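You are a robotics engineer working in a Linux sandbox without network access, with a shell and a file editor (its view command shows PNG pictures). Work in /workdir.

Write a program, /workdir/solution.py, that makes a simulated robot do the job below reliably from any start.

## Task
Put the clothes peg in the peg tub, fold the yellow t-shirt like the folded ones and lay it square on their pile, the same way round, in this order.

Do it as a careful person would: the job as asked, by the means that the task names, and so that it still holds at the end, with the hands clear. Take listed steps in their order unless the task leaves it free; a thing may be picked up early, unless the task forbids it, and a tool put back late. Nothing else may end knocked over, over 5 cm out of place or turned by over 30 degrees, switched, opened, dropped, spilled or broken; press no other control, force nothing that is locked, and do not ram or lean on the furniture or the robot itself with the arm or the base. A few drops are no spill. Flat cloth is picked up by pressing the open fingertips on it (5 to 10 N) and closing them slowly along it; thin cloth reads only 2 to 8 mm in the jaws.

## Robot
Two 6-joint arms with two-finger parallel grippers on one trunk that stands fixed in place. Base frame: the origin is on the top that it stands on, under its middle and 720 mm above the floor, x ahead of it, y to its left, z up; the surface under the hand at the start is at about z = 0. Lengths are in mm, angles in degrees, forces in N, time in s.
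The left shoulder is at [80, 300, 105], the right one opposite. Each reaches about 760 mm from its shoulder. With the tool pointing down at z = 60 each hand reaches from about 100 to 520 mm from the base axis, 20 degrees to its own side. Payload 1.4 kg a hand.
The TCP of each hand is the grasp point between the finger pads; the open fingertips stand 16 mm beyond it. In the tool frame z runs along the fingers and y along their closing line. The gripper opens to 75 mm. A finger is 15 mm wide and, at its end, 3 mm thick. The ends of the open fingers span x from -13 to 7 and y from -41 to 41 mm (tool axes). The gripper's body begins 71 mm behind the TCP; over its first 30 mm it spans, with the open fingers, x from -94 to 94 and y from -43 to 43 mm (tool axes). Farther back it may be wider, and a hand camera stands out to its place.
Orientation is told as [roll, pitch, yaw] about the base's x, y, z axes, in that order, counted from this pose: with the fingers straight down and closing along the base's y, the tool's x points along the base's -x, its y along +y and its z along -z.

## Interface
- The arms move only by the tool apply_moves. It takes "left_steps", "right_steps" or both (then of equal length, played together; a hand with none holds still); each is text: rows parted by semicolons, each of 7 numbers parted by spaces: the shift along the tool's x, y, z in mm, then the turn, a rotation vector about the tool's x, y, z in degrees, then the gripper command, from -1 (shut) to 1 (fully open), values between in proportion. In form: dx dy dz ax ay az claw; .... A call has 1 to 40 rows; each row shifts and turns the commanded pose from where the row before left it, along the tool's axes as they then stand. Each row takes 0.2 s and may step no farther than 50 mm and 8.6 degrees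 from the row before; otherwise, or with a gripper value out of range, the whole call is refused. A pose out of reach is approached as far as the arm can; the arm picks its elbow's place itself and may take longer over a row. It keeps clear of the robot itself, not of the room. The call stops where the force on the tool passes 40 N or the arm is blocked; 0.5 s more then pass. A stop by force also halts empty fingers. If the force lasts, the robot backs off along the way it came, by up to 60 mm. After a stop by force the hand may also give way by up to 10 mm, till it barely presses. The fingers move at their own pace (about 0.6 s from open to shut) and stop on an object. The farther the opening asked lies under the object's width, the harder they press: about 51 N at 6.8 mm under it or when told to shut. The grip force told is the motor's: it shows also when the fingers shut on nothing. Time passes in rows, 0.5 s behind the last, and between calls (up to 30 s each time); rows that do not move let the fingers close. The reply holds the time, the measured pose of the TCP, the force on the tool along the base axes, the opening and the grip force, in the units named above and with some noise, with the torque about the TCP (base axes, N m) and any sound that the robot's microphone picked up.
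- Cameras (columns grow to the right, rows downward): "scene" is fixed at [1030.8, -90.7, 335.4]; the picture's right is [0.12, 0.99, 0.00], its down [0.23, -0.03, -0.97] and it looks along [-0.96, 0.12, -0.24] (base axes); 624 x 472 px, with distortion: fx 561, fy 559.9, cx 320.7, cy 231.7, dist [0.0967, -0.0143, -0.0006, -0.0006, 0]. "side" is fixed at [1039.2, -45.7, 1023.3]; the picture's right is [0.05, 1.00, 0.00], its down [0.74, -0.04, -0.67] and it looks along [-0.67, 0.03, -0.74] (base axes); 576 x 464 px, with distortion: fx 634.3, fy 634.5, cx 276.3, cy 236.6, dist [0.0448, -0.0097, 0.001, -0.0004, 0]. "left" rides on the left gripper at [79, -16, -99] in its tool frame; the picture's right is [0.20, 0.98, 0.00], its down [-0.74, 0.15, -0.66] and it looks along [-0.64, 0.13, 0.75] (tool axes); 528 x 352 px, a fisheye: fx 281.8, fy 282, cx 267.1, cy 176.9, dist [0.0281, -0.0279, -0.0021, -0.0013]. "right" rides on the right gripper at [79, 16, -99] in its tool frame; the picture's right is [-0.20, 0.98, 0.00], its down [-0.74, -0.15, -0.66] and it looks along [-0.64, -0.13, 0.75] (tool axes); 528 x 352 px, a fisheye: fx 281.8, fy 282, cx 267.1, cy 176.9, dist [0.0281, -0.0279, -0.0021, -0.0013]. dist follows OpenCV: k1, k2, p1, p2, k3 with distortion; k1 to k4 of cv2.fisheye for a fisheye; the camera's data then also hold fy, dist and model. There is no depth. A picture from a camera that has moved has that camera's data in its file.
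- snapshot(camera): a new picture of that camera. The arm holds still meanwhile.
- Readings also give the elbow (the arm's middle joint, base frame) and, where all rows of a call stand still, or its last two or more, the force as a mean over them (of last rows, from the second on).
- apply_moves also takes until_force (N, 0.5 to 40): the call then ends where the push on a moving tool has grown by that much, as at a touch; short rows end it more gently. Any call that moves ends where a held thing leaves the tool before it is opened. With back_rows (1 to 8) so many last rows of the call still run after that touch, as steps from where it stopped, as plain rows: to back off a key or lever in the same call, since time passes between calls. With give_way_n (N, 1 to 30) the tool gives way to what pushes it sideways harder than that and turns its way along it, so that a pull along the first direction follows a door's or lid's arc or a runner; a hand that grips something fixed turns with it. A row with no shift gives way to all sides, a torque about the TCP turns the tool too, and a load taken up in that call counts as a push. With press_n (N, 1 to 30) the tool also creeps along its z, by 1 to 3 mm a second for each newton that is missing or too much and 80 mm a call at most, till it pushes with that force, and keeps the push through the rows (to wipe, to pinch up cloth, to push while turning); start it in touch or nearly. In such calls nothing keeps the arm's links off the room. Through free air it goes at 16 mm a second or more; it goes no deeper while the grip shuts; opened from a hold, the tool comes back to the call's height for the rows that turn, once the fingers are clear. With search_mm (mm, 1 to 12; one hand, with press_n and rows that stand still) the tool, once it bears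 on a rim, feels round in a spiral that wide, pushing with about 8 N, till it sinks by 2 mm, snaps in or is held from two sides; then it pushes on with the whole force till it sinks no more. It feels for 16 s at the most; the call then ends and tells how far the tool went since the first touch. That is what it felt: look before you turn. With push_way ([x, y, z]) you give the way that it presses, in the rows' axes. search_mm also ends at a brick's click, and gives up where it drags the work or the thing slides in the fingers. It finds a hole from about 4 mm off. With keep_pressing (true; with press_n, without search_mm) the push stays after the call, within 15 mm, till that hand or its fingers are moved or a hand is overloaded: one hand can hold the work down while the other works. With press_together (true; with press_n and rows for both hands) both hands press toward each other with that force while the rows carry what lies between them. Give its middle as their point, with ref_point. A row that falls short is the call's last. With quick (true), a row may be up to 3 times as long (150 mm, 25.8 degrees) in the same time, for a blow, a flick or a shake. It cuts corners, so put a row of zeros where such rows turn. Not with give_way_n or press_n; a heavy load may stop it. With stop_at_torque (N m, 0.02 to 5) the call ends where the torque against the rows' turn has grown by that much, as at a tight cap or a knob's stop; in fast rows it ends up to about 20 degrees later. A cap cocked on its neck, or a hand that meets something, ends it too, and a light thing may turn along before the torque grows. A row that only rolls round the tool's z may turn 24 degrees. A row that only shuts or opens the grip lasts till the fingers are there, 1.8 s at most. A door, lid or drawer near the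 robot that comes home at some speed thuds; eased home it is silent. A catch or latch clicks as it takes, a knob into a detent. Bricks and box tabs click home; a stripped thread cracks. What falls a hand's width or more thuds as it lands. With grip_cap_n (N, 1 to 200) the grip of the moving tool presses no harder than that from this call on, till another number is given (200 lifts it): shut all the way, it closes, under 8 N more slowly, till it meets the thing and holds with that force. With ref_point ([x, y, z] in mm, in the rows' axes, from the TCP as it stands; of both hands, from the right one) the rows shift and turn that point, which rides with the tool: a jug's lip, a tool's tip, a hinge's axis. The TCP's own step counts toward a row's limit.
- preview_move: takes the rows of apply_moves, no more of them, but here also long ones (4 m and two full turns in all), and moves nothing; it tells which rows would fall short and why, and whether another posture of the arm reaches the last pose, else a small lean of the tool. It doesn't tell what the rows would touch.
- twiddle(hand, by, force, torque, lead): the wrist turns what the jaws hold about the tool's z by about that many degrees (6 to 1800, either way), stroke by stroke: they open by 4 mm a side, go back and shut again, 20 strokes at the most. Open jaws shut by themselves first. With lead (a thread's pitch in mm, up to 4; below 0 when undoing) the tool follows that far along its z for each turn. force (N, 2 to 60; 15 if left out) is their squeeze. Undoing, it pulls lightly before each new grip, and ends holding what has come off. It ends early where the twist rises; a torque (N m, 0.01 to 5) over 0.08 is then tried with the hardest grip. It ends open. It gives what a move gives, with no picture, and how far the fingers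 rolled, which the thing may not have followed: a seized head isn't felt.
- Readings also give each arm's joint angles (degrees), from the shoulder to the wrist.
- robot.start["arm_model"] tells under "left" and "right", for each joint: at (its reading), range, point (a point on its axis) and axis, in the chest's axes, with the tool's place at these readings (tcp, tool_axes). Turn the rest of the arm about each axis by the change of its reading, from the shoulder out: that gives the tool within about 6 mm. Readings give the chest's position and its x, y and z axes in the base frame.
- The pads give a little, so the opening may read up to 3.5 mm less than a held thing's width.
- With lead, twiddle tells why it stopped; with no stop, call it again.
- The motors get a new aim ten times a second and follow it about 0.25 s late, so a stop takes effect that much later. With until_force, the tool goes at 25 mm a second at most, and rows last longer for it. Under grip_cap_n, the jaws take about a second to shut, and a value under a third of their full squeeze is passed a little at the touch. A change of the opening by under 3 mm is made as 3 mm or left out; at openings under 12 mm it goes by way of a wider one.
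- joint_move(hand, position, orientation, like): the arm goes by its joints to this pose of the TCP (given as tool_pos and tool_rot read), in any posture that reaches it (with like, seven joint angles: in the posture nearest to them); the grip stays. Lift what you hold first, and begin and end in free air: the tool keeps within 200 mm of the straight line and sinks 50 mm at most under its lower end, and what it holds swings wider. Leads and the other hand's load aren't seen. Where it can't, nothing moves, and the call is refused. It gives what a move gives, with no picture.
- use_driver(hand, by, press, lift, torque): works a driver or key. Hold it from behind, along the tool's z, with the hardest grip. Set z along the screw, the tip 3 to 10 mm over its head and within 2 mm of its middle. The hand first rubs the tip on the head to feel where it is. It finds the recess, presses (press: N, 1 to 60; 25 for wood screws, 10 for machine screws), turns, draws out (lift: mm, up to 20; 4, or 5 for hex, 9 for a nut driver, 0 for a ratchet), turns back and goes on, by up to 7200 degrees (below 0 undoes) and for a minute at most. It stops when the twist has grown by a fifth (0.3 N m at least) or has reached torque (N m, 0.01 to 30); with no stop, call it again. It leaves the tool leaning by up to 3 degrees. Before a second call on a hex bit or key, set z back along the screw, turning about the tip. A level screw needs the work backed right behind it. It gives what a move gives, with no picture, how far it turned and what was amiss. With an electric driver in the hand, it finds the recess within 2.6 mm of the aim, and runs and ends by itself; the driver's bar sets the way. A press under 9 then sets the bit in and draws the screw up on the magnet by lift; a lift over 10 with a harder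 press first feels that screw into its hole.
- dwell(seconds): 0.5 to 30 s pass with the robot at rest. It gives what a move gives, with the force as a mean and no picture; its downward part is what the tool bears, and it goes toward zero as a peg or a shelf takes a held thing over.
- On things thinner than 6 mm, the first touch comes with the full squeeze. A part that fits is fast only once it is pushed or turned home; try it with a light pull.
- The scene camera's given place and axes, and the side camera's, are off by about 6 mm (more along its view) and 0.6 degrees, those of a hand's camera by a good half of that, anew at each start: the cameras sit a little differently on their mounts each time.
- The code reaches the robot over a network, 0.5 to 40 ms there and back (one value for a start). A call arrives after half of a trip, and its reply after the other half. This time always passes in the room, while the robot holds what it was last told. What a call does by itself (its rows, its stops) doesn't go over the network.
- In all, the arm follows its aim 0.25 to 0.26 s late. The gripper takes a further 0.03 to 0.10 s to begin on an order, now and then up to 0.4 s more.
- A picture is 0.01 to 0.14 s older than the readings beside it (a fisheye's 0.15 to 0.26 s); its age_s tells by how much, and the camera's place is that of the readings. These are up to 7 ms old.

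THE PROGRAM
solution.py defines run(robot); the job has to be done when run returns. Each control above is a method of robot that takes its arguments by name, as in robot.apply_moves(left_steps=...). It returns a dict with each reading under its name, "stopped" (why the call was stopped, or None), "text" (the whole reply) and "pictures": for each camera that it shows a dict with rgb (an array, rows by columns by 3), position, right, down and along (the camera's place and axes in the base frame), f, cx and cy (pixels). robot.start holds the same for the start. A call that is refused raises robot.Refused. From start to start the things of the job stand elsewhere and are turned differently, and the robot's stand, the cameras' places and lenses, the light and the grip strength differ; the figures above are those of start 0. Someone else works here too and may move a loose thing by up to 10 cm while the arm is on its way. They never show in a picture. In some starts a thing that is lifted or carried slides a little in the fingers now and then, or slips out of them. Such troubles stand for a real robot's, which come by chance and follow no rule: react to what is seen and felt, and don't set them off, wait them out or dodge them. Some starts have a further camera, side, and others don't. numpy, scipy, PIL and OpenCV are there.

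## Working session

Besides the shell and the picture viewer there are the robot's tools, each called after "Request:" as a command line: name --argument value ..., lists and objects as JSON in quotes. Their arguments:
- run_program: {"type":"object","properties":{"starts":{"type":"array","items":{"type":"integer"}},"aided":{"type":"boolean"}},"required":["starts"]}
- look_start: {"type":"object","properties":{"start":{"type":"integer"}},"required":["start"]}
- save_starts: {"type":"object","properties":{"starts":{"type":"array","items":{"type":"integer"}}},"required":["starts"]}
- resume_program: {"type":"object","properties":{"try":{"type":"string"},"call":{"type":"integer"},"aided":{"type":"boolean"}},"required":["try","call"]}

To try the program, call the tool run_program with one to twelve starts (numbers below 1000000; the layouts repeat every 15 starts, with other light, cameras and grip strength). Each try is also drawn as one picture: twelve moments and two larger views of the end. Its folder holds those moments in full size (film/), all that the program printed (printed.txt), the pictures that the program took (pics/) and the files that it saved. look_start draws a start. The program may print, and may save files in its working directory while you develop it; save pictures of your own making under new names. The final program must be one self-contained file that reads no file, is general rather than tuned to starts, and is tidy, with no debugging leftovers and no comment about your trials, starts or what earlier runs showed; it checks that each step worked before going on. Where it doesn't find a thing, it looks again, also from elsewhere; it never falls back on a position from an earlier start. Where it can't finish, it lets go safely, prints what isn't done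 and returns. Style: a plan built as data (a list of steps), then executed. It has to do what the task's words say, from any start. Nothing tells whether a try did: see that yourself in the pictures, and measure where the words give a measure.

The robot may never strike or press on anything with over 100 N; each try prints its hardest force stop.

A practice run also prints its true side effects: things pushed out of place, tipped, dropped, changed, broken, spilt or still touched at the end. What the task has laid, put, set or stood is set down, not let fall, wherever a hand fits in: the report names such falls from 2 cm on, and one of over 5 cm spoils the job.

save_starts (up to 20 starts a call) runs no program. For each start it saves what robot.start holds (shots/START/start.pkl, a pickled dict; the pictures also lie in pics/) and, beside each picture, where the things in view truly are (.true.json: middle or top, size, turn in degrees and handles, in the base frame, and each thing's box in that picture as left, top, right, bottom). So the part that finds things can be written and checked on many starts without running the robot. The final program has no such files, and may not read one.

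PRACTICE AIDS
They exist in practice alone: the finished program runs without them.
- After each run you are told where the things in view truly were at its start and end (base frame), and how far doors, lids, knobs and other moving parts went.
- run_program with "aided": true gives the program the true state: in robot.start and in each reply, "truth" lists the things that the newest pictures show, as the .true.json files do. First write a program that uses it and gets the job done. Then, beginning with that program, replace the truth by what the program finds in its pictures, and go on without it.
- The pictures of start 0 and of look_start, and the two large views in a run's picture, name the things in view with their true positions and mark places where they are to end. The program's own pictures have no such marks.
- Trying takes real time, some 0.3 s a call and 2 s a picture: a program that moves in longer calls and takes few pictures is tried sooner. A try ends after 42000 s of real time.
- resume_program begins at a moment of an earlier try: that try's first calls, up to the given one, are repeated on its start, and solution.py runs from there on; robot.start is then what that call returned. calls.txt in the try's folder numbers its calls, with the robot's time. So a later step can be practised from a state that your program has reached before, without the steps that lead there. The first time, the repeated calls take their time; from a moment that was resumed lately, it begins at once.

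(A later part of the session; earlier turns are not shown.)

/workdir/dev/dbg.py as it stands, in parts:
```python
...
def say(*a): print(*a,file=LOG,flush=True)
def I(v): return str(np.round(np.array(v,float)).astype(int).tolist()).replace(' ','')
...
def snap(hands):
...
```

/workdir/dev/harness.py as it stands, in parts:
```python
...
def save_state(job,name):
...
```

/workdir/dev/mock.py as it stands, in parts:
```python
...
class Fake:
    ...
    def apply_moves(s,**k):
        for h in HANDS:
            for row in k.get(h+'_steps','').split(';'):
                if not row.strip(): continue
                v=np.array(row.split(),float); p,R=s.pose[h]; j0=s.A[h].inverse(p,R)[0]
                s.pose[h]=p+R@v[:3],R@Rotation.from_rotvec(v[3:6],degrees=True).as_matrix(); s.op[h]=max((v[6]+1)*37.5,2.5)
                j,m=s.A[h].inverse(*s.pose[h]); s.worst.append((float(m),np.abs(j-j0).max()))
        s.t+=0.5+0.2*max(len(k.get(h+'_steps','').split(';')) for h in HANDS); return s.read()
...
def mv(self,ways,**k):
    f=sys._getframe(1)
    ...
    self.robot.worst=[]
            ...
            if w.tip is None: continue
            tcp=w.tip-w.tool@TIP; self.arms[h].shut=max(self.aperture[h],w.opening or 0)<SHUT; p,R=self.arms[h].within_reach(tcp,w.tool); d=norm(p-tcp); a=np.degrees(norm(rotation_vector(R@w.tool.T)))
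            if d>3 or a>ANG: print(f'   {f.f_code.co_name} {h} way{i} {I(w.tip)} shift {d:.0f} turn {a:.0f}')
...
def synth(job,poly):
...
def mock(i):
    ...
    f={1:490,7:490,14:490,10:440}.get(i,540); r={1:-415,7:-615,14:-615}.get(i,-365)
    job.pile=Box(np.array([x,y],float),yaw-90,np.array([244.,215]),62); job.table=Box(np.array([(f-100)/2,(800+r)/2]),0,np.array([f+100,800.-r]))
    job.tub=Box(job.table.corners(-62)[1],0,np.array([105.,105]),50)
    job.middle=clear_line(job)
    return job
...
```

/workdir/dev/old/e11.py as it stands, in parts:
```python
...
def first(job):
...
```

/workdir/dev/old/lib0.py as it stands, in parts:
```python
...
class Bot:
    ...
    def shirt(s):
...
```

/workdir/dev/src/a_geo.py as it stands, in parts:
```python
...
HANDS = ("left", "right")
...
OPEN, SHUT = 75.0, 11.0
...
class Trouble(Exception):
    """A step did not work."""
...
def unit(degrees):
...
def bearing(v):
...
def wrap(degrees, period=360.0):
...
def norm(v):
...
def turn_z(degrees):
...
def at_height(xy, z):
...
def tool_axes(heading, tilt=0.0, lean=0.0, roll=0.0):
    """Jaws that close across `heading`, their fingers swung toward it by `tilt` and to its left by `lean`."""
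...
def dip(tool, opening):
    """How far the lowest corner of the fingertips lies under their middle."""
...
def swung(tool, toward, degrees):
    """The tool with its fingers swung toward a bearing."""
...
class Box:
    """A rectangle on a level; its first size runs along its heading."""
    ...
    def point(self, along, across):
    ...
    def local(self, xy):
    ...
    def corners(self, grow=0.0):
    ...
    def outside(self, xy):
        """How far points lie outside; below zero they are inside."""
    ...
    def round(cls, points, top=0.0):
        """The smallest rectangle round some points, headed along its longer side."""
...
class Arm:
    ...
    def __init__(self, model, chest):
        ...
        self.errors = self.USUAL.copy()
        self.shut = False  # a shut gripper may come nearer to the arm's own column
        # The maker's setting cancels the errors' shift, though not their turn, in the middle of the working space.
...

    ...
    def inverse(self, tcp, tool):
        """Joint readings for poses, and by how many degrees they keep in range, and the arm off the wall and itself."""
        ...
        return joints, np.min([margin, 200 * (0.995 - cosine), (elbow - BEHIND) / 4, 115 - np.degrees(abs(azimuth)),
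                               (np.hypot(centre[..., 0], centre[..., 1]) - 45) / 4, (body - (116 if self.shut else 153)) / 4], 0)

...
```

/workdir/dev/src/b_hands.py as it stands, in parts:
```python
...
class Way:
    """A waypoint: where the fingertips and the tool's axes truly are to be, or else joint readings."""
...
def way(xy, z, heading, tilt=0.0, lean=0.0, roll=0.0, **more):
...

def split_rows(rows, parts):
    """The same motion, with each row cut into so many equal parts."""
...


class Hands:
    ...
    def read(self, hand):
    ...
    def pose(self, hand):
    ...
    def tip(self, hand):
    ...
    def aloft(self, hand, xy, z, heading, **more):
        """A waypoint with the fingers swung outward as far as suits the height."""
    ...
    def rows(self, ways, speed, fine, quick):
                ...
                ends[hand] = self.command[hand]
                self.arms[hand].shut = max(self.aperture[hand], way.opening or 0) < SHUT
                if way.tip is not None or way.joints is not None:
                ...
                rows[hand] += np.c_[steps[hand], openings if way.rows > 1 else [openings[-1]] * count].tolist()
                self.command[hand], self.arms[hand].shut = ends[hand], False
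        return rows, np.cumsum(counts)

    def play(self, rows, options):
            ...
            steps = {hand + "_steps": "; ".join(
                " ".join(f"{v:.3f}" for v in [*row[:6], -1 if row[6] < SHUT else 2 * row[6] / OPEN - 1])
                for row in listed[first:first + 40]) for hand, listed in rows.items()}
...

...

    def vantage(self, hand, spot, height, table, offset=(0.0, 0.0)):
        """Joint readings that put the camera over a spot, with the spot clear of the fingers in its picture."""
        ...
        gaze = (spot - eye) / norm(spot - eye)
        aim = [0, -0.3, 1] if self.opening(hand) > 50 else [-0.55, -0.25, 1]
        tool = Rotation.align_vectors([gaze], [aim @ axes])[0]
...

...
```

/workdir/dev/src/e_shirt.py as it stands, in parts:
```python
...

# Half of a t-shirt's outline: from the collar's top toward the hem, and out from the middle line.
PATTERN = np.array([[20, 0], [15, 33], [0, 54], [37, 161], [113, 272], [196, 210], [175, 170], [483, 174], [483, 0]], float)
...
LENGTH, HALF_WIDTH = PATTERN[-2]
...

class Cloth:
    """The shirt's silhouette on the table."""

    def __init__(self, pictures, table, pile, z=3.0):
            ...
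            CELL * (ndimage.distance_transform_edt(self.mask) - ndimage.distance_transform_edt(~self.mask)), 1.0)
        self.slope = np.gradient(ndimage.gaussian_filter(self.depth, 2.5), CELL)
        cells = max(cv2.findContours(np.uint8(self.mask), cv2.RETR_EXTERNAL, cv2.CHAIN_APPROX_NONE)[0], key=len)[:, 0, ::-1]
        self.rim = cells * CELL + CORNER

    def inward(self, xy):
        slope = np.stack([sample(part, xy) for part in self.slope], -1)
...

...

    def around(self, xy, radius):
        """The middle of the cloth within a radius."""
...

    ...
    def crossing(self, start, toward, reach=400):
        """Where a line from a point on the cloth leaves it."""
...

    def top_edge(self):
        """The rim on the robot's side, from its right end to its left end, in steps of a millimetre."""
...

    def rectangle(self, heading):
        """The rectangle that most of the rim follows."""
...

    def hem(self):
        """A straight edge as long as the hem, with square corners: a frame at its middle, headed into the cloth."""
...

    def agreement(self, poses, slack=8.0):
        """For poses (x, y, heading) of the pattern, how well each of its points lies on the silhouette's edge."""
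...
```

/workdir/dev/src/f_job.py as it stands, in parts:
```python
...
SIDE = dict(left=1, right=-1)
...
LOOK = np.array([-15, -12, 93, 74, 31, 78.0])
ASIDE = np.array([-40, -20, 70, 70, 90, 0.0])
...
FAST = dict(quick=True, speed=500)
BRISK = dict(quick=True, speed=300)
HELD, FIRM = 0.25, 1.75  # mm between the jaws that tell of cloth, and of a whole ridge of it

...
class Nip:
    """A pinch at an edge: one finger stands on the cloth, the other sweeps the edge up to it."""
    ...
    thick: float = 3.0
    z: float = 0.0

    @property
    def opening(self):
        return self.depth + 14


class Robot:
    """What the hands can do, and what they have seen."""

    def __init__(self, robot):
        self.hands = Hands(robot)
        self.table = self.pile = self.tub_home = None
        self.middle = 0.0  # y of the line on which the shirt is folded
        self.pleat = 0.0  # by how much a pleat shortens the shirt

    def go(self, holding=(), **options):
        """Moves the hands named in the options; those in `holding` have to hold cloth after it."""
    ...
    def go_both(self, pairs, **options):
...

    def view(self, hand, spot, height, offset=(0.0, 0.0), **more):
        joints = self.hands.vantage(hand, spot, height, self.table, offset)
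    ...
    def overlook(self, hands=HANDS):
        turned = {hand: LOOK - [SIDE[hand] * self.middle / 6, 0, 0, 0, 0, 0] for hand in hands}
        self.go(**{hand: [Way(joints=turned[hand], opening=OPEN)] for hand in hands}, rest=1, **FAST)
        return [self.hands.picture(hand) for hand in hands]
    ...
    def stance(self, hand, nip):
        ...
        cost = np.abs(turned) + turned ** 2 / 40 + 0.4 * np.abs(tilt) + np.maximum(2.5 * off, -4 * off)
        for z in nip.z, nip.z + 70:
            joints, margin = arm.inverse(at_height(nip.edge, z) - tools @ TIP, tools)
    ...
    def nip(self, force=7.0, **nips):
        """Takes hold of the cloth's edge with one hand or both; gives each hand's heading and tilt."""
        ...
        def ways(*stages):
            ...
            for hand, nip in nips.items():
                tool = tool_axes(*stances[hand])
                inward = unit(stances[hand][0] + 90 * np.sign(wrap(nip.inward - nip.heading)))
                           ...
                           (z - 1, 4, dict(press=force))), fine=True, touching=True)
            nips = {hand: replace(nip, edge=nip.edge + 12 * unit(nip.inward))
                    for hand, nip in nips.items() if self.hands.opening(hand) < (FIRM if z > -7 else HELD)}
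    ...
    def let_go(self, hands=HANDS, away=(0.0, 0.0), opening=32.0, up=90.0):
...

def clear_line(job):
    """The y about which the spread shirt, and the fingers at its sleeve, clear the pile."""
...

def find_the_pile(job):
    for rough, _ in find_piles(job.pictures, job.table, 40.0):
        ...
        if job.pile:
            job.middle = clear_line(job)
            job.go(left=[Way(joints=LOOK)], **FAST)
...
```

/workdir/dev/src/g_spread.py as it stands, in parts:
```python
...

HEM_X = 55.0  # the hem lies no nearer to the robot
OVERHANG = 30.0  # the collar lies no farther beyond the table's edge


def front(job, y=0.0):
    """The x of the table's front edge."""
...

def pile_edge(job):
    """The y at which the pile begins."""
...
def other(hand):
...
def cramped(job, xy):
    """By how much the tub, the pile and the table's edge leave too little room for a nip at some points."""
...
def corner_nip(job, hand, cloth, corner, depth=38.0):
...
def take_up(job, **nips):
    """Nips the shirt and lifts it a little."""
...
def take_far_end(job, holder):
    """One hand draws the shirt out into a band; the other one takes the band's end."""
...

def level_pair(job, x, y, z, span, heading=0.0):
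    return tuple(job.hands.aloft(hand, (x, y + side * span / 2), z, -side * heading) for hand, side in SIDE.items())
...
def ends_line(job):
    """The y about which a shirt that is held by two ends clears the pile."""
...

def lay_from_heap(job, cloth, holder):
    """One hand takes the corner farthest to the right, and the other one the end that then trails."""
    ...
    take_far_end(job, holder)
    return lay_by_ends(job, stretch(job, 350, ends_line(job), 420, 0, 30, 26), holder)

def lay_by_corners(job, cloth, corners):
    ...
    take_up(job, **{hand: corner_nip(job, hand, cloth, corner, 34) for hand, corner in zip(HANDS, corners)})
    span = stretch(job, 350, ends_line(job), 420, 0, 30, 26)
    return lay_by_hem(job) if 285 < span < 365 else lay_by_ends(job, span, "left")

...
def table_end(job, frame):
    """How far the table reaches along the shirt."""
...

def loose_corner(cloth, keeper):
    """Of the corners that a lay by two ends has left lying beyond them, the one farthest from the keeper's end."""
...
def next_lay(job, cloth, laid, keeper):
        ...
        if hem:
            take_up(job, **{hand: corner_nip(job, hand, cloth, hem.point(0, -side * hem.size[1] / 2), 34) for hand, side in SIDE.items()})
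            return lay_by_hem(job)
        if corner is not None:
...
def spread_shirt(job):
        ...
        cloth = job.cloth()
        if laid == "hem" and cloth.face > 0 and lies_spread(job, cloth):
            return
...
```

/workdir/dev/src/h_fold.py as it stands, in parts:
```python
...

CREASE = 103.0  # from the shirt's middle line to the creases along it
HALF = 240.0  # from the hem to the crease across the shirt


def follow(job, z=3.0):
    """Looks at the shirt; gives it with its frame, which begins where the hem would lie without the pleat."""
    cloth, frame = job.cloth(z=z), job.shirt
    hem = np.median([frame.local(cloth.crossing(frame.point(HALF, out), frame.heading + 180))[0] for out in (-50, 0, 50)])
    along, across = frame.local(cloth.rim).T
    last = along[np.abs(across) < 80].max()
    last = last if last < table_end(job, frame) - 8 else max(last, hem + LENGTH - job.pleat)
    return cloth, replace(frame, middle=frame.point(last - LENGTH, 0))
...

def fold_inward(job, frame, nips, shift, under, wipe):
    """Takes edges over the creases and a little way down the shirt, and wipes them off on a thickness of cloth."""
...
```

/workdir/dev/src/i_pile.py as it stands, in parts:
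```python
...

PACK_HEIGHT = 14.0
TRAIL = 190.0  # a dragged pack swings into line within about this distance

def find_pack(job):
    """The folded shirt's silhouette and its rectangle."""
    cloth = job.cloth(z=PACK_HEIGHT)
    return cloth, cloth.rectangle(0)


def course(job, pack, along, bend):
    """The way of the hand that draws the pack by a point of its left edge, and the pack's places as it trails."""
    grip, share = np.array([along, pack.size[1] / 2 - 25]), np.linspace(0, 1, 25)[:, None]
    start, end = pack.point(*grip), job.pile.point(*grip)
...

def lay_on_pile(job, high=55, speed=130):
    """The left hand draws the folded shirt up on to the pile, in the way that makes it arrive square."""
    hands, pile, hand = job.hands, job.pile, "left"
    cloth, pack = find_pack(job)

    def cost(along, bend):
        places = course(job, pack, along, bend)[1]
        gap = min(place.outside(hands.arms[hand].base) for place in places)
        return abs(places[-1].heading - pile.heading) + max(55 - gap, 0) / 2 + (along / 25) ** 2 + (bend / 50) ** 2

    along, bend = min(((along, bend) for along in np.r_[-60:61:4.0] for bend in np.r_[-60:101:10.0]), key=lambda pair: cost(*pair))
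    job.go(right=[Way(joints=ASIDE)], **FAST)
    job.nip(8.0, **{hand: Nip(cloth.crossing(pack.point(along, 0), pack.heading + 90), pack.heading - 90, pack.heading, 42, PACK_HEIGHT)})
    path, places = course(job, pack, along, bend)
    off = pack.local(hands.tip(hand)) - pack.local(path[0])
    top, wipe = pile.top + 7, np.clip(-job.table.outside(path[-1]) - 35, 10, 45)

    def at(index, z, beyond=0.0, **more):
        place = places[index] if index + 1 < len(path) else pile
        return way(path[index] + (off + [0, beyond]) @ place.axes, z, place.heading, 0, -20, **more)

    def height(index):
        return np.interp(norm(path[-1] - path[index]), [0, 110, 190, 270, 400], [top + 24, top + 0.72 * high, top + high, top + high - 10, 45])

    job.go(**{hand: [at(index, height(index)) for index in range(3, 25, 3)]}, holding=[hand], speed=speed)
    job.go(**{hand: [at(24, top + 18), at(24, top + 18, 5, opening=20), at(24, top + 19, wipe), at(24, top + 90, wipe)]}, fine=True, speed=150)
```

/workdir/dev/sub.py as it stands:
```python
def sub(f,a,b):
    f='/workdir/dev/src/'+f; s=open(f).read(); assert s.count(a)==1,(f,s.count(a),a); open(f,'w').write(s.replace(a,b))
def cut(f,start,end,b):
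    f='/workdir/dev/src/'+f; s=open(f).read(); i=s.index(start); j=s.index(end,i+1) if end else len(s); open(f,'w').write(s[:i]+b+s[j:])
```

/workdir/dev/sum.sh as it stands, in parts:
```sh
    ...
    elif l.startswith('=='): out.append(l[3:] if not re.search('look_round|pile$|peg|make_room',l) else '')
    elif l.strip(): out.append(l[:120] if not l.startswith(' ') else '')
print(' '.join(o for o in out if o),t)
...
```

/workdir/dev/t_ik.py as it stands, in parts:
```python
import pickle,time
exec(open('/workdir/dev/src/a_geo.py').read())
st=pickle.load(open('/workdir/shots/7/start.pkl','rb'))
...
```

View /workdir/view/a.png

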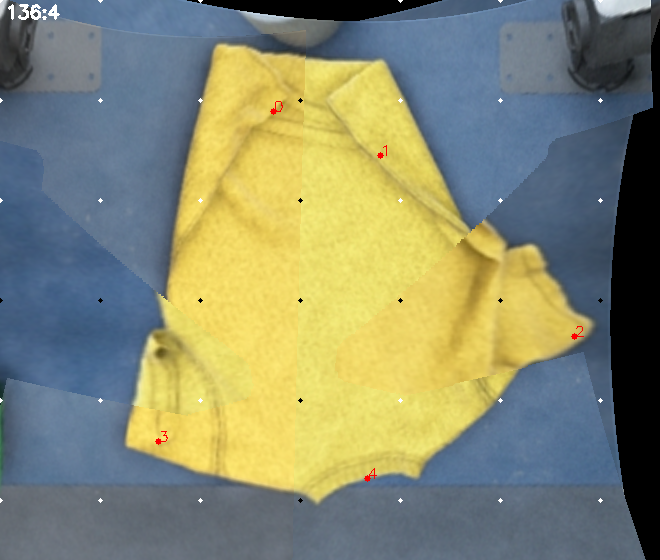

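```bash
cd /workdir; mkdir -p dev/old/src5; cp dev/src/*.py dev/old/src5/; cat > /tmp/ed.py <<'E'
exec(open('/workdir/dev/sub.py').read())
# --- hands
sub('b_hands.py','def vantage(self, hand, spot, height, table, offset=(0.0, 0.0)):','def vantage(self, hand, spot, height, table, offset, opening):')
sub('b_hands.py','if self.opening(hand) > 50 else','if opening > 50 else')
# --- shirt
cut('e_shirt.py','# Half of a t-shirt','class Cloth:','''LENGTH, HALF_WIDTH = 483.0, 174.0
# Half of the spread shirt's outline: along it from the hem, and out from its middle line.
OUTLINE = np.array([[0, 174], [290, 174], [290, 215], [330, 225], [400, 225], [483, 54]], float)
# The top edge: out from the middle line, and how far it there lies under the collar's tips.
NECK = np.array([[0, 24, 40, 54, 66, 120], [10, 8, 4, 0, 9, 32]])


''')
cut('e_shirt.py','        self.slope = ','        cells = max(','')
cut('e_shirt.py','    def inward(self','    def around(','')
cut('e_shirt.py','    def top_edge(','    def rectangle(','')
cut('e_shirt.py','    def agreement(',None,'''    def collar(self, frame):
        """Turns a frame at the hem toward the neck; gives it, how far off the collar is, and the neck's misfit."""
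        found = [(frame, 0.0, np.inf)]
        for heading in frame.heading + np.r_[-12:12.1:0.25]:
            turned = replace(frame, heading=heading)
            along, across = turned.local(self.rim).T
            near = (along > 300) & (np.abs(across) < 85)
            if near.sum() > 60:
                tops = along[near] + np.interp(np.abs(across[near]), *NECK)
                slope = np.clip(np.polyfit(across[near], tops, 1)[0], -0.08, 0.08)
                found.append((turned, tops.mean(), np.std(tops - slope * across[near])))
        return min(found, key=lambda item: item[2])
''')
# --- job
sub('f_job.py','''    z: float = 0.0

''','''    scoop: float = 0.0  # degrees by which the outer finger leans in under the cloth as it sweeps

''')
cut('f_job.py','        self.table = self.pile','\n    def go(','''        self.pictures = []
        self.table = self.pile = self.tub = self.tub_home = None
        self.bed = None  # where the shirt is to be spread: a frame at its hem
        self.shirt = None  # the same, where it has come to lie
''')
cut('f_job.py','    def view(','        self.go(**{hand: [Way(joints=turned','''    @property
    def middle(self):
        """The y about which the shirt is handled."""
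        return self.bed.point(LENGTH / 2, 0)[1]

    def view(self, hand, spot, height, offset=(0.0, 0.0), opening=None):
        joints = self.hands.vantage(hand, spot, height, self.table, offset,
                                    self.hands.aperture[hand] if opening is None else opening)
        self.go(**{hand: [Way(joints=joints, opening=opening)]}, rest=1, **FAST)
        return self.hands.picture(hand)

    def overlook(self, hands=HANDS):
        turned = {hand: LOOK - [SIDE[hand] * self.middle / 6, 0, 0, 0, 0, 0] for hand in hands}
''')
sub('f_job.py','for z in nip.z, nip.z + 70:','for z in 0, 70:')
cut('f_job.py','                tool = tool_axes(*stances[hand])','            nips = {hand: replace(nip, edge','''                (heading, tilt, lean), side = stances[hand], np.sign(wrap(nip.inward - nip.heading))
                listed[hand] = []
                for z, opening, more in stages:
                    tool = tool_axes(heading, tilt, lean + side * nip.scoop * bool(opening))
                    opening = opening or nip.opening
                    xy = nip.edge + unit(heading + side * 90) * (nip.depth - opening / 2 - 2)
                    listed[hand].append(Way(at_height(xy, z + dip(tool, opening)), tool, opening, **more))
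            return listed

        sweep = int(np.ceil(max(nip.opening for nip in nips.values()) / 17))
        self.go(**ways((120, None, {}), (75, None, {})), **FAST)
        self.go(**ways((38, None, {})))
        for z in -1, -4, -7:
            self.go(**ways((15, None, {})), fine=True)
            self.go(**ways((z + 2, None, dict(press=force - 1, rows=2)), (z, 12, dict(press=force, rows=sweep)),
                           (z - 1, 4, dict(press=force))), fine=True, touching=True)
''')
cut('f_job.py','def clear_line(','def find_the_pile(','''def find_bed(pile):
    """Where to spread the shirt, turned no more than it takes for the fingers at its sleeve to clear the pile."""
    outline = np.linspace(OUTLINE[:-1], OUTLINE[1:], 20).reshape(-1, 2)
    beds = [Box(np.array([HEM_X, 0.6 * heading]), heading, np.zeros(2)) for heading in np.r_[0:-25:-2.0]]
    return next((bed for bed in beds if pile.outside(bed.point(*outline.T)).min() > 42), beds[-1])


''')
sub('f_job.py','job.middle = clear_line(job)','job.bed = find_bed(job.pile)')
sub('f_job.py','HELD, FIRM =','HEM_X = 55.0  # the hem lies no nearer to the robot\nHELD, FIRM =')
# --- spread
cut('g_spread.py','HEM_X = ','def front(','''HELD_AT = 25.0  # from the hem to where a nip at its corner holds
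CREASE, HEM_CREASE = 100.0, 114.0  # from the middle line to where the sleeves and the hem's corners are folded in


''')
sub('g_spread.py','''def pile_edge(job):''','''def table_end(job, frame, across=0.0):
    """How far along a frame the table reaches."""
    x, y = frame.point(0, across)
    return (front(job, y) - x) / unit(frame.heading)[0]


def pile_edge(job):''')
cut('g_spread.py','def level_pair(','def lay_from_heap(','''def level_pair(job, frame, along, z, span, turned=0.0):
    return tuple(job.hands.aloft(hand, frame.point(along, side * span / 2), z, frame.heading - side * turned)
                 for hand, side in SIDE.items())


def stretch(job, frame, along, z, turned, step, give):
    """Draws the hands apart till the cloth holds them back; gives the span at which it is just taut."""
    hands = job.hands
    span = min(norm(hands.tip("left") - hands.tip("right")), 440)
    job.go_both([level_pair(job, frame, 330, 320, span - 20, turned), level_pair(job, frame, along, z, span - 10, turned)],
                holding=HANDS, **BRISK)
    for span in np.r_[span + step:640:step]:
        job.go_both([level_pair(job, frame, along, z, span, turned)], holding=HANDS, touching=True, speed=150)
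        got = norm(hands.tip("left") - hands.tip("right"))
        if span - got > give:
            break
    return got - give / 3


def brink(job, frame):
    """How far along a frame the shirt hangs clear of the table."""
    return min(500, table_end(job, frame) + 20)


def draw_on(job, frame, span, length, end, far, turns, dragged):
    """Hangs the shirt beyond the table's front edge and draws it on, till the hands are at `end` along the frame.

    Its lower end, `length` under the hands, is dragged some way and comes to lie at `far`."""
    start = brink(job, frame)
    out = start + 0.6 * span / 2 * abs(unit(frame.heading)[1])
    alongs = np.linspace(start - 100, end, 5)
    path = [(start, length + 55), (out, out + length - far - dragged),
            *zip(alongs, np.maximum(alongs + length - far - (dragged - 25) * np.linspace(0.8, 0, 5), 14)), (end, 14)]
    job.go_both([level_pair(job, frame, along, z, span, np.interp(along, [end + 85, start], turns[::-1])) for along, z in path],
                holding=HANDS, quick=True, speed=220)


def ends_frame(job):
    """The line on which a shirt that is held by two ends clears the pile."""
    return Box(np.array([HEM_X, min(25, pile_edge(job) - 305)]), 0.0, np.zeros(2))


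def span_of_ends(job):
    return stretch(job, ends_frame(job), 295, 420, 0, 30, 26)


def lay_by_ends(job, span, holder):
    """Lays down the shirt that hangs by two ends; if these lie too close together, `holder` takes another one first."""
    frame, base = ends_frame(job), job.hands.arms["left"].base
    if span < 460:
        job.go(**{holder: [Way(opening=OPEN), Way(), Way(joints=ASIDE)]}, **FAST)
        take_far_end(job, other(holder))
        span = span_of_ends(job)
    beside_base = min(abs(base[1] - span / 2 - side * frame.middle[1]) for side in (1, -1))
    end = max(base[0] - HEM_X + np.sqrt(max(185 ** 2 - beside_base ** 2, 0)), 15)
    draw_on(job, frame, span, 370, end, table_end(job, frame) - 50, (0, 0), 25)
    job.let_go(away=(-5, 5), opening=36)
    return "ends"


''')
sub('g_spread.py','return lay_by_ends(job, stretch(job, 350, ends_line(job), 420, 0, 30, 26), holder)','return lay_by_ends(job, span_of_ends(job), holder)')
cut('g_spread.py','    span = stretch(job, 350, ends_line(job), 420, 0, 30, 26)\n    return lay_by_hem','def loose_corner(','''    span = span_of_ends(job)
    return lay_by_hem(job, HELD_AT) if 285 < span < 365 else lay_by_ends(job, span, "left")


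def take_hem(job, cloth, hem):
    """Takes the hem's corners; where the table is too short, the sides above them, so that the hem turns up."""
    held_at = min(LENGTH - table_end(job, job.bed), 85)
    if held_at < HELD_AT + 10:
        held_at = HELD_AT
        nips = {hand: corner_nip(job, hand, cloth, hem.point(0, -side * hem.size[1] / 2), 34) for hand, side in SIDE.items()}
    else:
        nips = {hand: Nip(cloth.crossing(hem.point(held_at, 0), hem.heading - side * 90), hem.heading + side * 90,
                          wrap(hem.heading + 180)) for hand, side in SIDE.items()}
    take_up(job, **nips)
    return held_at


def lay_by_hem(job, held_at):
    """Lays down the shirt that hangs by its hem, with the collar away from the robot, and folds the corners in."""
    hands, length = job.hands, LENGTH + 10 - held_at
    span = stretch(job, job.bed, brink(job, job.bed), length + 50, 95, 15, 15)
    draw_on(job, job.bed, span, length, 15, 15 + length, (95, 150), 110)
    job.shirt = replace(job.bed, middle=(hands.tip("left") + hands.tip("right"))[:2] / 2 - held_at * unit(job.bed.heading))
    for hand in HANDS:
        turn_in_corner(job, hand, held_at, span / 2)
    return "hem"


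def turn_in_corner(job, hand, along, out):
    """A hand takes the corner that it holds over the crease, slantwise, so as not to pull at the sleeve."""
    frame, radius, side = job.shirt, out - HEM_CREASE, SIDE[hand]

    def at(angle, z, beyond=0.0, **more):
        share = angle / 180
        xy = frame.point(along + 18 * share, side * (HEM_CREASE + radius * unit(angle)[0] - beyond))
        tool = swung(swung(tool_axes(-side * (150 + 25 * share)), -side * 90, 25 * share), 180, 15 * share)
        return Way(at_height(xy, z), turn_z(frame.heading) @ tool, **more)

    job.go(**{hand: [at(45, 12 + 0.55 * radius), at(90, 12 + 0.85 * radius), at(135, 16 + 0.55 * radius), at(180, 22)]},
           holding=[hand], speed=150)
    job.go(**{hand: [at(180, 20, opening=24), at(180, 24, 8), at(180, 85, 5), way((240, side * 190), 190, -side * 120)]}, **BRISK)


def follow(job, cloth):
    """Brings the shirt's frame up to date by its neck; tells whether that shows where it should."""
    frame, collar, misfit = cloth.collar(job.shirt)
    found = misfit < 5 and abs(collar - LENGTH) < 28 and abs(frame.heading - job.bed.heading) < 5
    if found:
        job.shirt = replace(frame, middle=frame.point(collar - LENGTH, 0))
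    return found


def lies_spread(job, cloth):
    """Whether the shirt lies with its back up, at its full length and width, and with both shoulders out."""
    if cloth.face < 0 or not follow(job, cloth):
        return False
    frame = job.shirt
    return all(side * frame.local(cloth.crossing(frame.point(LENGTH - down, 0), frame.heading + side * 90))[1] > 135
               for down in (70, 140, 210) for side in (1, -1))


''')
sub('g_spread.py','''            take_up(job, **{hand: corner_nip(job, hand, cloth, hem.point(0, -side * hem.size[1] / 2), 34) for hand, side in SIDE.items()})
            return lay_by_hem(job)''','''            return lay_by_hem(job, take_hem(job, cloth, hem))''')
sub('g_spread.py','if laid == "hem" and cloth.face > 0 and lies_spread(job, cloth):','if laid == "hem" and lies_spread(job, cloth):')
# --- fold
cut('h_fold.py','CREASE = 103','def fold_inward(','''HALF = 240.0  # from the hem to the crease across the shirt


def look_at_shirt(job, z):
    cloth = job.cloth(z=z)
    follow(job, cloth)
    return cloth, job.shirt


''')
cut('h_fold.py','def fold_inward(',None,'''def fold_inward(job, hand, nip, shift):
    """Takes an edge over the crease and a little way along the shirt, and wipes it off the fingers."""
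    frame, side = job.shirt, SIDE[hand]
    heading, tilt = job.nip(**{hand: nip})[hand]
    along, out = frame.local(job.hands.tip(hand))
    radius, mirrored = max(side * out - CREASE, 12), 2 * frame.heading - heading

    def at(angle, z, arch=0.0, beyond=0.0, **more):
        share = angle / 180
        xy = frame.point(along + shift * (1 - unit(angle)[0]) / 2, side * (CREASE + radius * unit(angle)[0]))
        tool = tool_axes(heading + (mirrored - heading) * share, tilt, side * 22 * share)
        z += arch * radius + 9 * share + dip(tool, 8)
        return Way(at_height(xy + beyond * unit(mirrored - side * 90), z), tool, **more)

    job.go(**{hand: [at(45, 8, 0.55), at(90, 8, 0.8), at(135, 8, 0.55), at(180, 12)]}, holding=[hand], quick=True, speed=160)
    job.go(**{hand: [at(180, 7), at(180, 7, 0, 4, opening=14), at(180, 9, 0, 40), at(180, 70, 0, 56)]}, fine=True, speed=150)


def fold_sleeves(job):
    for hand, side in SIDE.items():
        cloth, frame = look_at_shirt(job, 3)
        along, out = (frame.local(cloth.rim) * [1, side]).T
        widest = out[along > 270].max()
        short = np.maximum(widest - max(0.37 * (widest - HALF_WIDTH), 6) - out, 0)
        edge = cloth.rim[(np.abs(along - 315) + 8 * short + 20 * cramped(job, cloth.rim)).argmin()]
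        inward = frame.heading - side * np.clip(-side * wrap(bearing(cloth.around(edge, 60) - edge) - frame.heading), 60, 125)
        fold_inward(job, hand, Nip(edge, inward, inward + side * 90), min(8, LENGTH - 140 - frame.local(edge)[0]))


def tuck_in(job):
    """Folds in whatever still sticks out beyond the creases; gives the silhouette."""
    for tucks in range(4):
        cloth, frame = look_at_shirt(job, 10)
        across = frame.local(cloth.rim)[:, 1]
        if np.abs(across).max() < CREASE + 24:
            return cloth
        if tucks < 3:
            worst = (np.abs(across) - cramped(job, cloth.rim)).argmax()
            hand = "left" if across[worst] > 0 else "right"
            fold_inward(job, hand, Nip(cloth.rim[worst], frame.heading - SIDE[hand] * 90, frame.heading, 22, 5), 0)
    raise Trouble("the t-shirt's sides aren't folded in")


def fold_in_half(job):
    """Both hands draw the shirt out by its shoulders, and take them over to the hem."""
    hands, cloth, frame = job.hands, tuck_in(job), job.shirt
    foot = frame.local(cloth.crossing(frame.point(HALF, 0), frame.heading + 180))[0]
    lower = HALF + max(foot, 0) / 6

    def shoulder(side):
        along = min(LENGTH - 30, table_end(job, frame, side * CREASE) - 25)
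        edge = cloth.crossing(frame.point(along, 0), frame.heading + side * 90)
        return Nip(edge, frame.heading - side * 122, frame.heading - side * 32, 36, 9)

    job.nip(**{hand: shoulder(side) for hand, side in SIDE.items()})
    tips = np.array([frame.local(hands.tip(hand)) for hand in HANDS])
    held_at, half = tips[:, 0].mean(), max(np.ptp(tips[:, 1]) / 2 + 6, 72)
    within_reach = [along for along in np.r_[held_at:700:2.0]
                    if all(hands.arms[hand].radius(frame.point(along, side * half)) < 590 for hand, side in SIDE.items())]
    drawn = min(275 - frame.point(lower / 2, 0)[0], max(within_reach, default=held_at) - held_at)
    crease, radius = lower + drawn, held_at - lower

    def pair(angle, z, lean, roll, tilt=0.0, wider=0.0, beyond=0.0):
        left = 1 - angle / 180
        along = crease + radius * unit(angle)[0] + 6 * (1 - left) - beyond
        return tuple(way(frame.point(along + tip[0] - held_at if left == 1 else along + (tip[0] - held_at) * (2 * left - 1),
                                     tips[:, 1].mean() * left + side * (half + wider)),
                         z, frame.heading, tilt, -side * lean, side * roll) for tip, side in zip(tips, (1, -1)))

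    arc = [pair(angle, 18 + share * radius, *turned) for angle, share, *turned in (
        (50, 0.62, 42, 62, 25), (95, 0.85, 42, 95, 15), (130, 0.62, 40, 122, 5), (160, 0.26, 38, 143))]
    job.go_both([pair(0, 30, 15, 32, 18, beyond=drawn - 15), pair(8, 40, 22, 34, 32)], holding=HANDS, speed=150)
    job.go_both([*arc, pair(180, 24, 36, 152)], holding=HANDS, quick=True, speed=170)
    job.go_both([(Way(opening=22),) * 2, pair(180, 32, 34, 150, 0, 22), pair(180, 75, 30, 140, 0, 40),
                 pair(180, 150, 15, 110, 10, 60, -40)], quick=True, speed=200)
    job.pack = replace(frame, middle=frame.point(crease - HALF / 2, 0))
    job.short = max(foot, 0)
''')
sub('h_fold.py','''        return tuple(way(frame.point(along + tip[0] - held_at if left == 1 else along + (tip[0] - held_at) * (2 * left - 1),
                                     tips[:, 1].mean() * left + side * (half + wider)),''','''        return tuple(way(frame.point(along + (tip[0] - held_at) * unit(angle)[0], tips[:, 1].mean() * left + side * (half + wider)),''')
# --- pile
cut('i_pile.py','PACK_HEIGHT','TRAIL =','PACK_HEIGHT = 18.0\n')
cut('i_pile.py','def find_pack(','def course(','''def find_pack(job):
    """The folded shirt's silhouette and its rectangle, as seen from right above."""
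    job.go(right=[Way(joints=ASIDE)], **FAST)
    picture = job.view("left", at_height(job.pack.middle, 0), 430, opening=0)
    cloth = Cloth([picture], job.table, job.pile, PACK_HEIGHT)
    return cloth, cloth.rectangle(job.pack.heading)


''')
cut('i_pile.py','def lay_on_pile(',None,'''def lay_on_pile(job, high=55, speed=130):
    """The left hand draws the folded shirt up on to the pile, in the way that makes it arrive square."""
    job.pile = look_at_pile(job, job.pile) or job.pile
    hands, pile, hand = job.hands, job.pile, "left"
    cloth, pack = find_pack(job)

    def cost(along, bend):
        places = course(job, pack, along, bend)[1]
        gap = min(place.outside(hands.arms[hand].base) for place in places)
        return abs(places[-1].heading - pile.heading) + max(55 - gap, 0) / 2 + (along / 25) ** 2 + (bend / 50) ** 2

    along, bend = min(((along, bend) for along in np.r_[0.7 * job.short - 60:61:4.0] for bend in np.r_[-60:101:10.0]),
                      key=lambda pair: cost(*pair))
    edge = cloth.crossing(pack.point(along, 0), pack.heading + 90)
    job.nip(8.0, **{hand: Nip(edge, pack.heading - 90, pack.heading, 52, 14, 22)})
    path, places = course(job, pack, along, bend)
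    off = pack.local(hands.tip(hand)) - pack.local(path[0]) + [-4, 15]
    top, wipe = pile.top + 7, np.clip(-job.table.outside(path[-1]) - 45, 10, 45)

    def at(index, z, beyond=0.0, **more):
        place = places[index] if index + 1 < len(path) else pile
        return way(path[index] + (off + [0, beyond]) @ place.axes, z, place.heading, 0, -20, **more)

    def height(index):
        return np.interp(norm(path[-1] - path[index]), [0, 110, 190, 270, 400], [top + 24, top + 0.72 * high, top + high, top + high - 10, 45])

    job.go(**{hand: [at(index, height(index)) for index in range(3, 25, 3)]}, holding=[hand], speed=speed)
    job.go(**{hand: [at(24, top + 18)]}, fine=True, speed=150)
    before_release(job)
    job.go(**{hand: [at(24, top + 18, 5, opening=22), at(24, top + 19, wipe), at(24, top + 90, wipe)]}, fine=True, speed=150)
''')
E
python3 /tmp/ed.py; cat > dev/x1.py <<'E'

SNAP=('fold_in_half','lay_on_pile')
LAY=np.array([(222,584),(256,515),(237,533),(198,532),(244,624),(213,570),(315,529),(285,341),(264,559),(301,643),(177,630),(290,500),(208,552),(345,590),(323,239)])
def layout(): return int(np.linalg.norm(LAY-np.array(next(t for n,t in THINGS.items() if n.startswith('folded'))['centre'][:2]),axis=1).argmin())
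_nl=next_lay; NL=[0]; MAXL=4
def next_lay(job,c,laid,k):
    h=c.hem(); NL[0]+=1; say('fit',laid,'face',c.face,'hem',h and (I(h.middle),round(h.heading),round(h.size[1])))
    if NL[0]>MAXL: raise SystemError('enough')
    if laid=='ends': save_state(job,'ends')
    return _nl(job,c,laid,k)
_rec=Robot.recover
def recover(job,t): say('RECOVER',t); _rec(job,t)
Robot.recover=recover
_fo=follow
def follow(job,c):
    f,l,m=c.collar(job.shirt); ok=_fo(job,c); o=job.shirt.local(c.rim); say(f'neck {f.heading-job.bed.heading:.1f}deg {l:.0f} sd{m:.1f}',int(ok),'w',I([o[:,1].min(),o[:,1].max()]),'foot',round(o[:,0].min())); return ok
_fp=find_pack
def find_pack(job):
    job.view('right',at_height(job.pack.middle,20),120,(40,-270),opening=0)
    c,p=_fp(job); o=p.outside(c.rim); say('pack',I(p.middle),round(p.heading),I(p.size),'out',I([o.min(),o.max()]),'badge',c.badge is not None and I(p.local(c.badge)),'top',THINGS['yellow t-shirt']['top_z']); job.seen=p; return c,p
def before_release(job): job.hands.picture('left')
def look(job):
    spot=at_height(job.pile.middle,job.pile.top)
    job.view('left',spot,380,opening=0); job.view('left',spot,150,(150,-200),opening=0)
    job.overlook(); snap(job.hands)
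    t=THINGS['yellow t-shirt']; say('#end',{k:v for k,v in t.items() if k not in('box','name')})
    for n,s in sorted(THINGS.items()):
        if n.startswith('folded'): say('#',n,{k:v for k,v in s.items() if k not in('box','name')})
    say('corners',I(job.pile.local(np.array(t['corners']))),'top',t['top_z'])
_st=stretch
def stretch(job,*a):
    s=_st(job,*a); say('span',round(s)); return s
_lp=lay_on_pile
def lay_on_pile(job):
    v=[55,140][layout()%2]; say('variant',v); _lp(job,v)
E
sed -i 's/elif l.strip(): out.append/elif l.strip() and l[0]!="#": out.append/; s/l\[:120\] if/l[:160] if/' dev/sum.sh
sed -i 's/job.middle=clear_line(job)/job.bed=find_bed(job.pile)/' dev/mock.py
cat > dev/t_mock.py <<'E'
exec(open('/workdir/dev/mock.py').read())
UP=np.array([[0,174],[308,170],[287,210],[370,272],[446,161],[474,66],[483,54],[475,24],[473,0]],float); UP=np.r_[UP,UP[-2::-1]*[1,-1]]
def before_release(job): pass
def look_at_pile(job,p): return p
for i in map(int,sys.argv[1:]):
    job=mock(i); print('layout',i,'bed',I(job.bed.middle),job.bed.heading,'end',round(table_end(job,job.bed)))
    job.cloth=lambda *a,**k:(job.overlook(),synth(job,poly))[1]
    fr=Box(np.array([front(job)-60,ends_frame(job).middle[1]]),180,np.array([0,340.])); poly=fr.point(*np.minimum(UP,[300,999]).T)
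    def stretch(job,f,x,z,h,*a): job.go_both([level_pair(job,f,330,320,290,h),level_pair(job,f,x,z,312,h)],**BRISK); return 330
    c=job.cloth(); print(' hem?',c.hem() is not None, next_lay(job,c,'ends','right')); fr=job.shirt; foot=max(job.bed.local(fr.middle)[0]*-1,0); print(' hem',I(fr.middle),'foot',round(foot))
    poly=fr.point(*np.maximum(UP,[foot,-999]).T); print(' spread',lies_spread(job,job.cloth())); fold_sleeves(job)
    poly=fr.point(*np.clip(UP,[foot,-100],[999,100]).T); fold_in_half(job)
    p=replace(job.pack,size=np.array([240,210.])); print(' pack',I(p.middle)); poly=p.corners(); synth(job,poly); _c=course; L=[]
    def course(*a): r=_c(*a); L.append((a[2:],r)); return r
    job.view('right',at_height(job.pack.middle,20),120,(40,-270),opening=0); print(' low',I(job.hands.tip('right')))
    lay_on_pile(job,140); course=_c; print(' along,bend',I(L[-1][0]),'err',round(L[-1][1][1][-1].heading-job.pile.heading),'gap',round(min(q.outside([60,300]) for q in L[-1][1][1])),' t',round(job.hands.robot.t))
    job.view('left',at_height(job.pile.middle,62),150,(150,-200),opening=0); print(' low',I(job.hands.tip('left')))
E
ANG=16 python3 dev/t_mock.py 0 1 7 10 14 2>&1 | cut -c1-150
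```

```text
layout 0 bed [55, 0] 0.0 end 485
   draw_on margin -6 jump 20
   turn_in_corner margin -3 jump 6
   turn_in_corner margin -6 jump 7
 hem? True hem
 hem [45, -1] foot 10
 spread True
   fold_inward left way3 [352, -71, 81] shift 0 turn 20
   fold_inward right way3 [354, 68, 81] shift 0 turn 20
 pack [276, -1]
 low [256, -137, 105]
   lay_on_pile left way4 [231, 449, 205] shift 0 turn 28
   lay_on_pile left way5 [222, 522, 188] shift 0 turn 26
   lay_on_pile left way6 [213, 595, 144] shift 0 turn 20
   lay_on_pile left way1 [196, 713, 88] shift 0 turn 22
   lay_on_pile left way2 [196, 713, 159] shift 0 turn 32
 along,bend [7, 0] err 0 gap 68  t 80
 low [368, 470, 91]
layout 1 bed [55, 0] 0.0 end 435
   draw_on margin -6 jump 14
   turn_in_corner margin -3 jump 6
   turn_in_corner margin -6 jump 7
 hem? True hem
 hem [22, -1] foot 33
 spread True
   fold_inward left way3 [330, -71, 81] shift 0 turn 18
   fold_inward right way3 [332, 68, 81] shift 0 turn 18
 pack [278, -1]
 low [258, -137, 105]
   lay_on_pile left way4 [275, 406, 208] shift 0 turn 22
   lay_on_pile left way5 [263, 471, 181] shift 0 turn 18
   lay_on_pile left way2 [215, 640, 159] shift 0 turn 24
 along,bend [24, 20] err 0 gap 90  t 79
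 low [401, 401, 95]
layout 7 bed [55, -6] -10.0 end 442
   draw_on margin -6 jump 15
   turn_in_corner margin -6 jump 6
 hem? True hem
 hem [29, -4] foot 26
 spread False
   fold_inward left way3 [320, -127, 81] shift 0 turn 24
 pack [261, -41]
 low [322, -217, 28]
   lay_on_pile left way3 [240, 239, 208] shift 0 turn 22
   lay_on_pile left way4 [248, 287, 189] shift 0 turn 22
   lay_on_pile left way5 [260, 335, 164] shift 0 turn 18
   lay_on_pile left way2 [315, 472, 159] shift 0 turn 22
 along,bend [-20, -30] err 0 gap 72  t 80
 low [373, 182, 86]
layout 10 bed [55, 0] 0.0 end 385
   draw_on margin -6 jump 14
   turn_in_corner margin -3 jump 6
   turn_in_corner margin -6 jump 7
 hem? True hem
 hem [-15, -1] foot 70
 spread False
 pack [282, 10]
 low [236, -148, 98]
   lay_on_pile left way4 [207, 482, 203] shift 0 turn 30
   lay_on_pile left way5 [195, 560, 193] shift 0 turn 28
   lay_on_pile left way6 [183, 637, 148] shift 0 turn 24
   lay_on_pile left way7 [172, 717, 93] shift 0 turn 22
   lay_on_pile left way0 [172, 717, 87] shift 0 turn 22
   lay_on_pile left way0 [172, 722, 87] shift 0 turn 22
   lay_on_pile left way1 [174, 761, 88] shift 0 turn 26
   lay_on_pile left way2 [174, 761, 159] shift 0 turn 36
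 along,bend [-2, 0] err 10 gap 58  t 79
 low [216, 460, 119]
layout 14 bed [55, -14] -24.0 end 476
   stretch left way1 [572, -74, 518] shift 0 turn 20
   draw_on left way0 [575, -65, 523] shift 0 turn 20
   draw_on left way1 [612, -82, 411] shift 0 turn 24
   draw_on right way4 [176, -249, 157] shift 25 turn 2
   draw_on right way5 [89, -210, 78] shift 15 turn 28
   draw_on right way6 [2, -171, 14] shift 0 turn 60
   draw_on right way7 [2, -171, 14] shift 0 turn 60
   draw_on margin -6 jump 15
   turn_in_corner right way0 [10, -156, 40] shift 120 turn 32
   turn_in_corner margin -3 jump 12
 hem? True hem
 hem [44, -6] foot 13
 spread True
   fold_inward left way2 [352, -130, 84] shift 0 turn 22
   fold_inward left way3 [339, -162, 24] shift 0 turn 18
   fold_inward left way0 [339, -162, 19] shift 0 turn 18
   fold_inward left way1 [336, -165, 19] shift 0 turn 18
   fold_inward left way2 [306, -186, 21] shift 0 turn 20
   fold_inward left way3 [293, -195, 82] shift 0 turn 28
   fold_in_half margin -6 jump 13
   fold_in_half right way2 [73, -155, 75] shift 0 turn 22
   fold_in_half right way3 [102, -190, 150] shift 30 turn 2
   fold_in_half margin -6 jump 22
 pack [185, -68]
 low [242, -229, 37]
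 along,bend [30, 30] err 0 gap 138  t 81
 low [393, 72, 95]
```

```bash
cd /workdir; cat > /tmp/ed.py <<'E'
exec(open('/workdir/dev/sub.py').read())
sub('a_geo.py',"self.shut = False  # a shut gripper may come nearer to the arm's own column","self.opening = OPEN  # the wider it is, the farther the gripper has to keep from the arm's own column")
sub('a_geo.py',"(body - (116 if self.shut else 153)) / 4]","(body - 116 - self.opening / 2) / 4]")
sub('b_hands.py',"self.arms[hand].shut = max(self.aperture[hand], way.opening or 0) < SHUT","self.arms[hand].opening = width(max(self.aperture[hand], way.opening or 0))")
sub('b_hands.py',"self.command[hand], self.arms[hand].shut = ends[hand], False","self.command[hand], self.arms[hand].opening = ends[hand], OPEN")
sub('b_hands.py',"-1 if row[6] < SHUT else 2 * row[6] / OPEN - 1]","2 * width(row[6]) / OPEN - 1]")
sub('b_hands.py','''def split_rows(''','''def width(opening):
    """The opening to command: a narrow one shuts the jaws."""
    return opening if opening >= SHUT else 0.0


def split_rows(''')
sub('f_job.py','.min() > 42), beds[-1])','.min() > 30), beds[-1])')
cut('g_spread.py','def level_pair(','def stretch(','''def level_pair(job, frame, along, z, span, turned=0.0):
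    """Waypoints for both hands abreast; a hand that passes its arm's column keeps clear of it."""
    pair = []
    for hand, side in SIDE.items():
        ahead, beside = frame.local(job.hands.arms[hand].base) - [along, 0]
        out = min(span / 2, side * beside - np.sqrt(132 ** 2 - ahead ** 2)) if abs(ahead) < 132 else span / 2
        pair.append(job.hands.aloft(hand, frame.point(along, side * out), z, frame.heading - side * turned))
    return pair


''')
sub('g_spread.py','alongs = np.linspace(start - 100, end, 5)','alongs = np.linspace(start - 100, end, 7)')
sub('g_spread.py','np.linspace(0.8, 0, 5)','np.linspace(0.8, 0, 7)')
sub('g_spread.py','held_at = min(LENGTH - table_end(job, job.bed), 85)','held_at = min(LENGTH + 8 - table_end(job, job.bed, 54), 90)')
sub('f_job.py','beds = [Box(np.array([HEM_X, 0.6 * heading]), heading, np.zeros(2))','beds = [Box(np.array([HEM_X - 0.4 * heading, 0.6 * heading]), heading, np.zeros(2))')
sub('h_fold.py','half)) < 590','half)) < 610')
sub('i_pile.py','np.r_[0.7 * job.short - 60:61:4.0]','np.r_[max(job.short - 105, -60):61:4.0]')
sub('../mock.py',"self.arms[h].shut=max(self.aperture[h],w.opening or 0)<SHUT","self.arms[h].opening=width(max(self.aperture[h],w.opening or 0))")
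sub('../mock.py',"j,m=s.A[h].inverse(*s.pose[h]);","s.A[h].opening=s.op[h]; j,m=s.A[h].inverse(*s.pose[h]);")
sub('../mock.py',"np.array([244.,215]),62)","np.array([228.,205]),55)")
sub('../x1.py',"    job.view('right',at_height(job.pack.middle,20),120,(40,-270),opening=0)","    if job.bed.heading>-3: job.view('right',at_height(job.pack.middle,20),120,(40,-270),opening=0)")
sub('../t_mock.py',"    job.view('right',at_height(job.pack.middle,20),120,(40,-270),opening=0); print(' low',I(job.hands.tip('right')))\n","")
sub('../t_mock.py',"print(' spread',lies_spread(job,job.cloth()))","print(' spread',np.round(job.cloth().collar(job.shirt)[1:],1),lies_spread(job,job.cloth()))")
E
python3 /tmp/ed.py; ANG=16 python3 dev/t_mock.py 1 7 10 14 2>&1 | cut -c1-150 | grep -v "lay_on_pile left"
```

```text
layout 1 bed [55, 0] 0.0 end 435
 hem? True hem
 hem [14, -1] foot 41
 spread [484.1   0.8] True
   fold_inward left way3 [322, -71, 81] shift 0 turn 18
   fold_inward right way3 [324, 68, 81] shift 0 turn 18
 pack [278, -1]
 along,bend [24, 20] err 0 gap 90  t 79
 low [401, 401, 95]
layout 7 bed [57, -4] -6.0 end 435
 hem? True hem
 hem [11, 0] foot 46
 spread [483.7   0.8] True
   fold_inward left way2 [351, -38, 96] shift 0 turn 20
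   fold_inward left way3 [345, -80, 23] shift 0 turn 20
   fold_inward left way0 [345, -80, 18] shift 0 turn 20
   fold_inward left way1 [344, -84, 18] shift 0 turn 20
   fold_inward left way2 [340, -120, 20] shift 0 turn 26
   fold_inward left way3 [338, -136, 81] shift 0 turn 34
 pack [278, -28]
 along,bend [-24, -30] err 0 gap 72  t 79
 low [373, 182, 86]
layout 10 bed [55, 0] 0.0 end 385
 hem? True hem
 hem [-20, -1] foot 75
 spread [475.8   3.4] True
   fold_inward left way3 [267, -115, 81] shift 0 turn 20
 pack [282, 0]
 along,bend [-22, 40] err 4 gap 53  t 80
 low [216, 460, 119]
layout 14 bed [65, -14] -24.0 end 466
   draw_on left way1 [612, -78, 401] shift 0 turn 24
   draw_on right way5 [181, -246, 151] shift 15 turn 6
   draw_on right way8 [11, -171, 14] shift 15 turn 52
   draw_on right way9 [11, -171, 14] shift 15 turn 52
 hem? True hem
 hem [30, 9] foot 41
 spread [483.7   0.8] True
   fold_inward left way2 [340, -112, 82] shift 0 turn 22
   fold_inward left way3 [327, -145, 23] shift 0 turn 18
   fold_inward left way0 [327, -145, 18] shift 0 turn 18
   fold_inward left way1 [323, -147, 18] shift 0 turn 18
   fold_inward left way2 [294, -168, 20] shift 0 turn 20
   fold_inward left way3 [281, -178, 81] shift 0 turn 28
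   fold_inward right way3 [342, -55, 82] shift 0 turn 18
   fold_in_half right way2 [98, -156, 75] shift 0 turn 20
   fold_in_half right way3 [126, -191, 150] shift 20 turn 6
 pack [205, -69]
 along,bend [28, 20] err 0 gap 135  t 78
 low [393, 72, 95]
```

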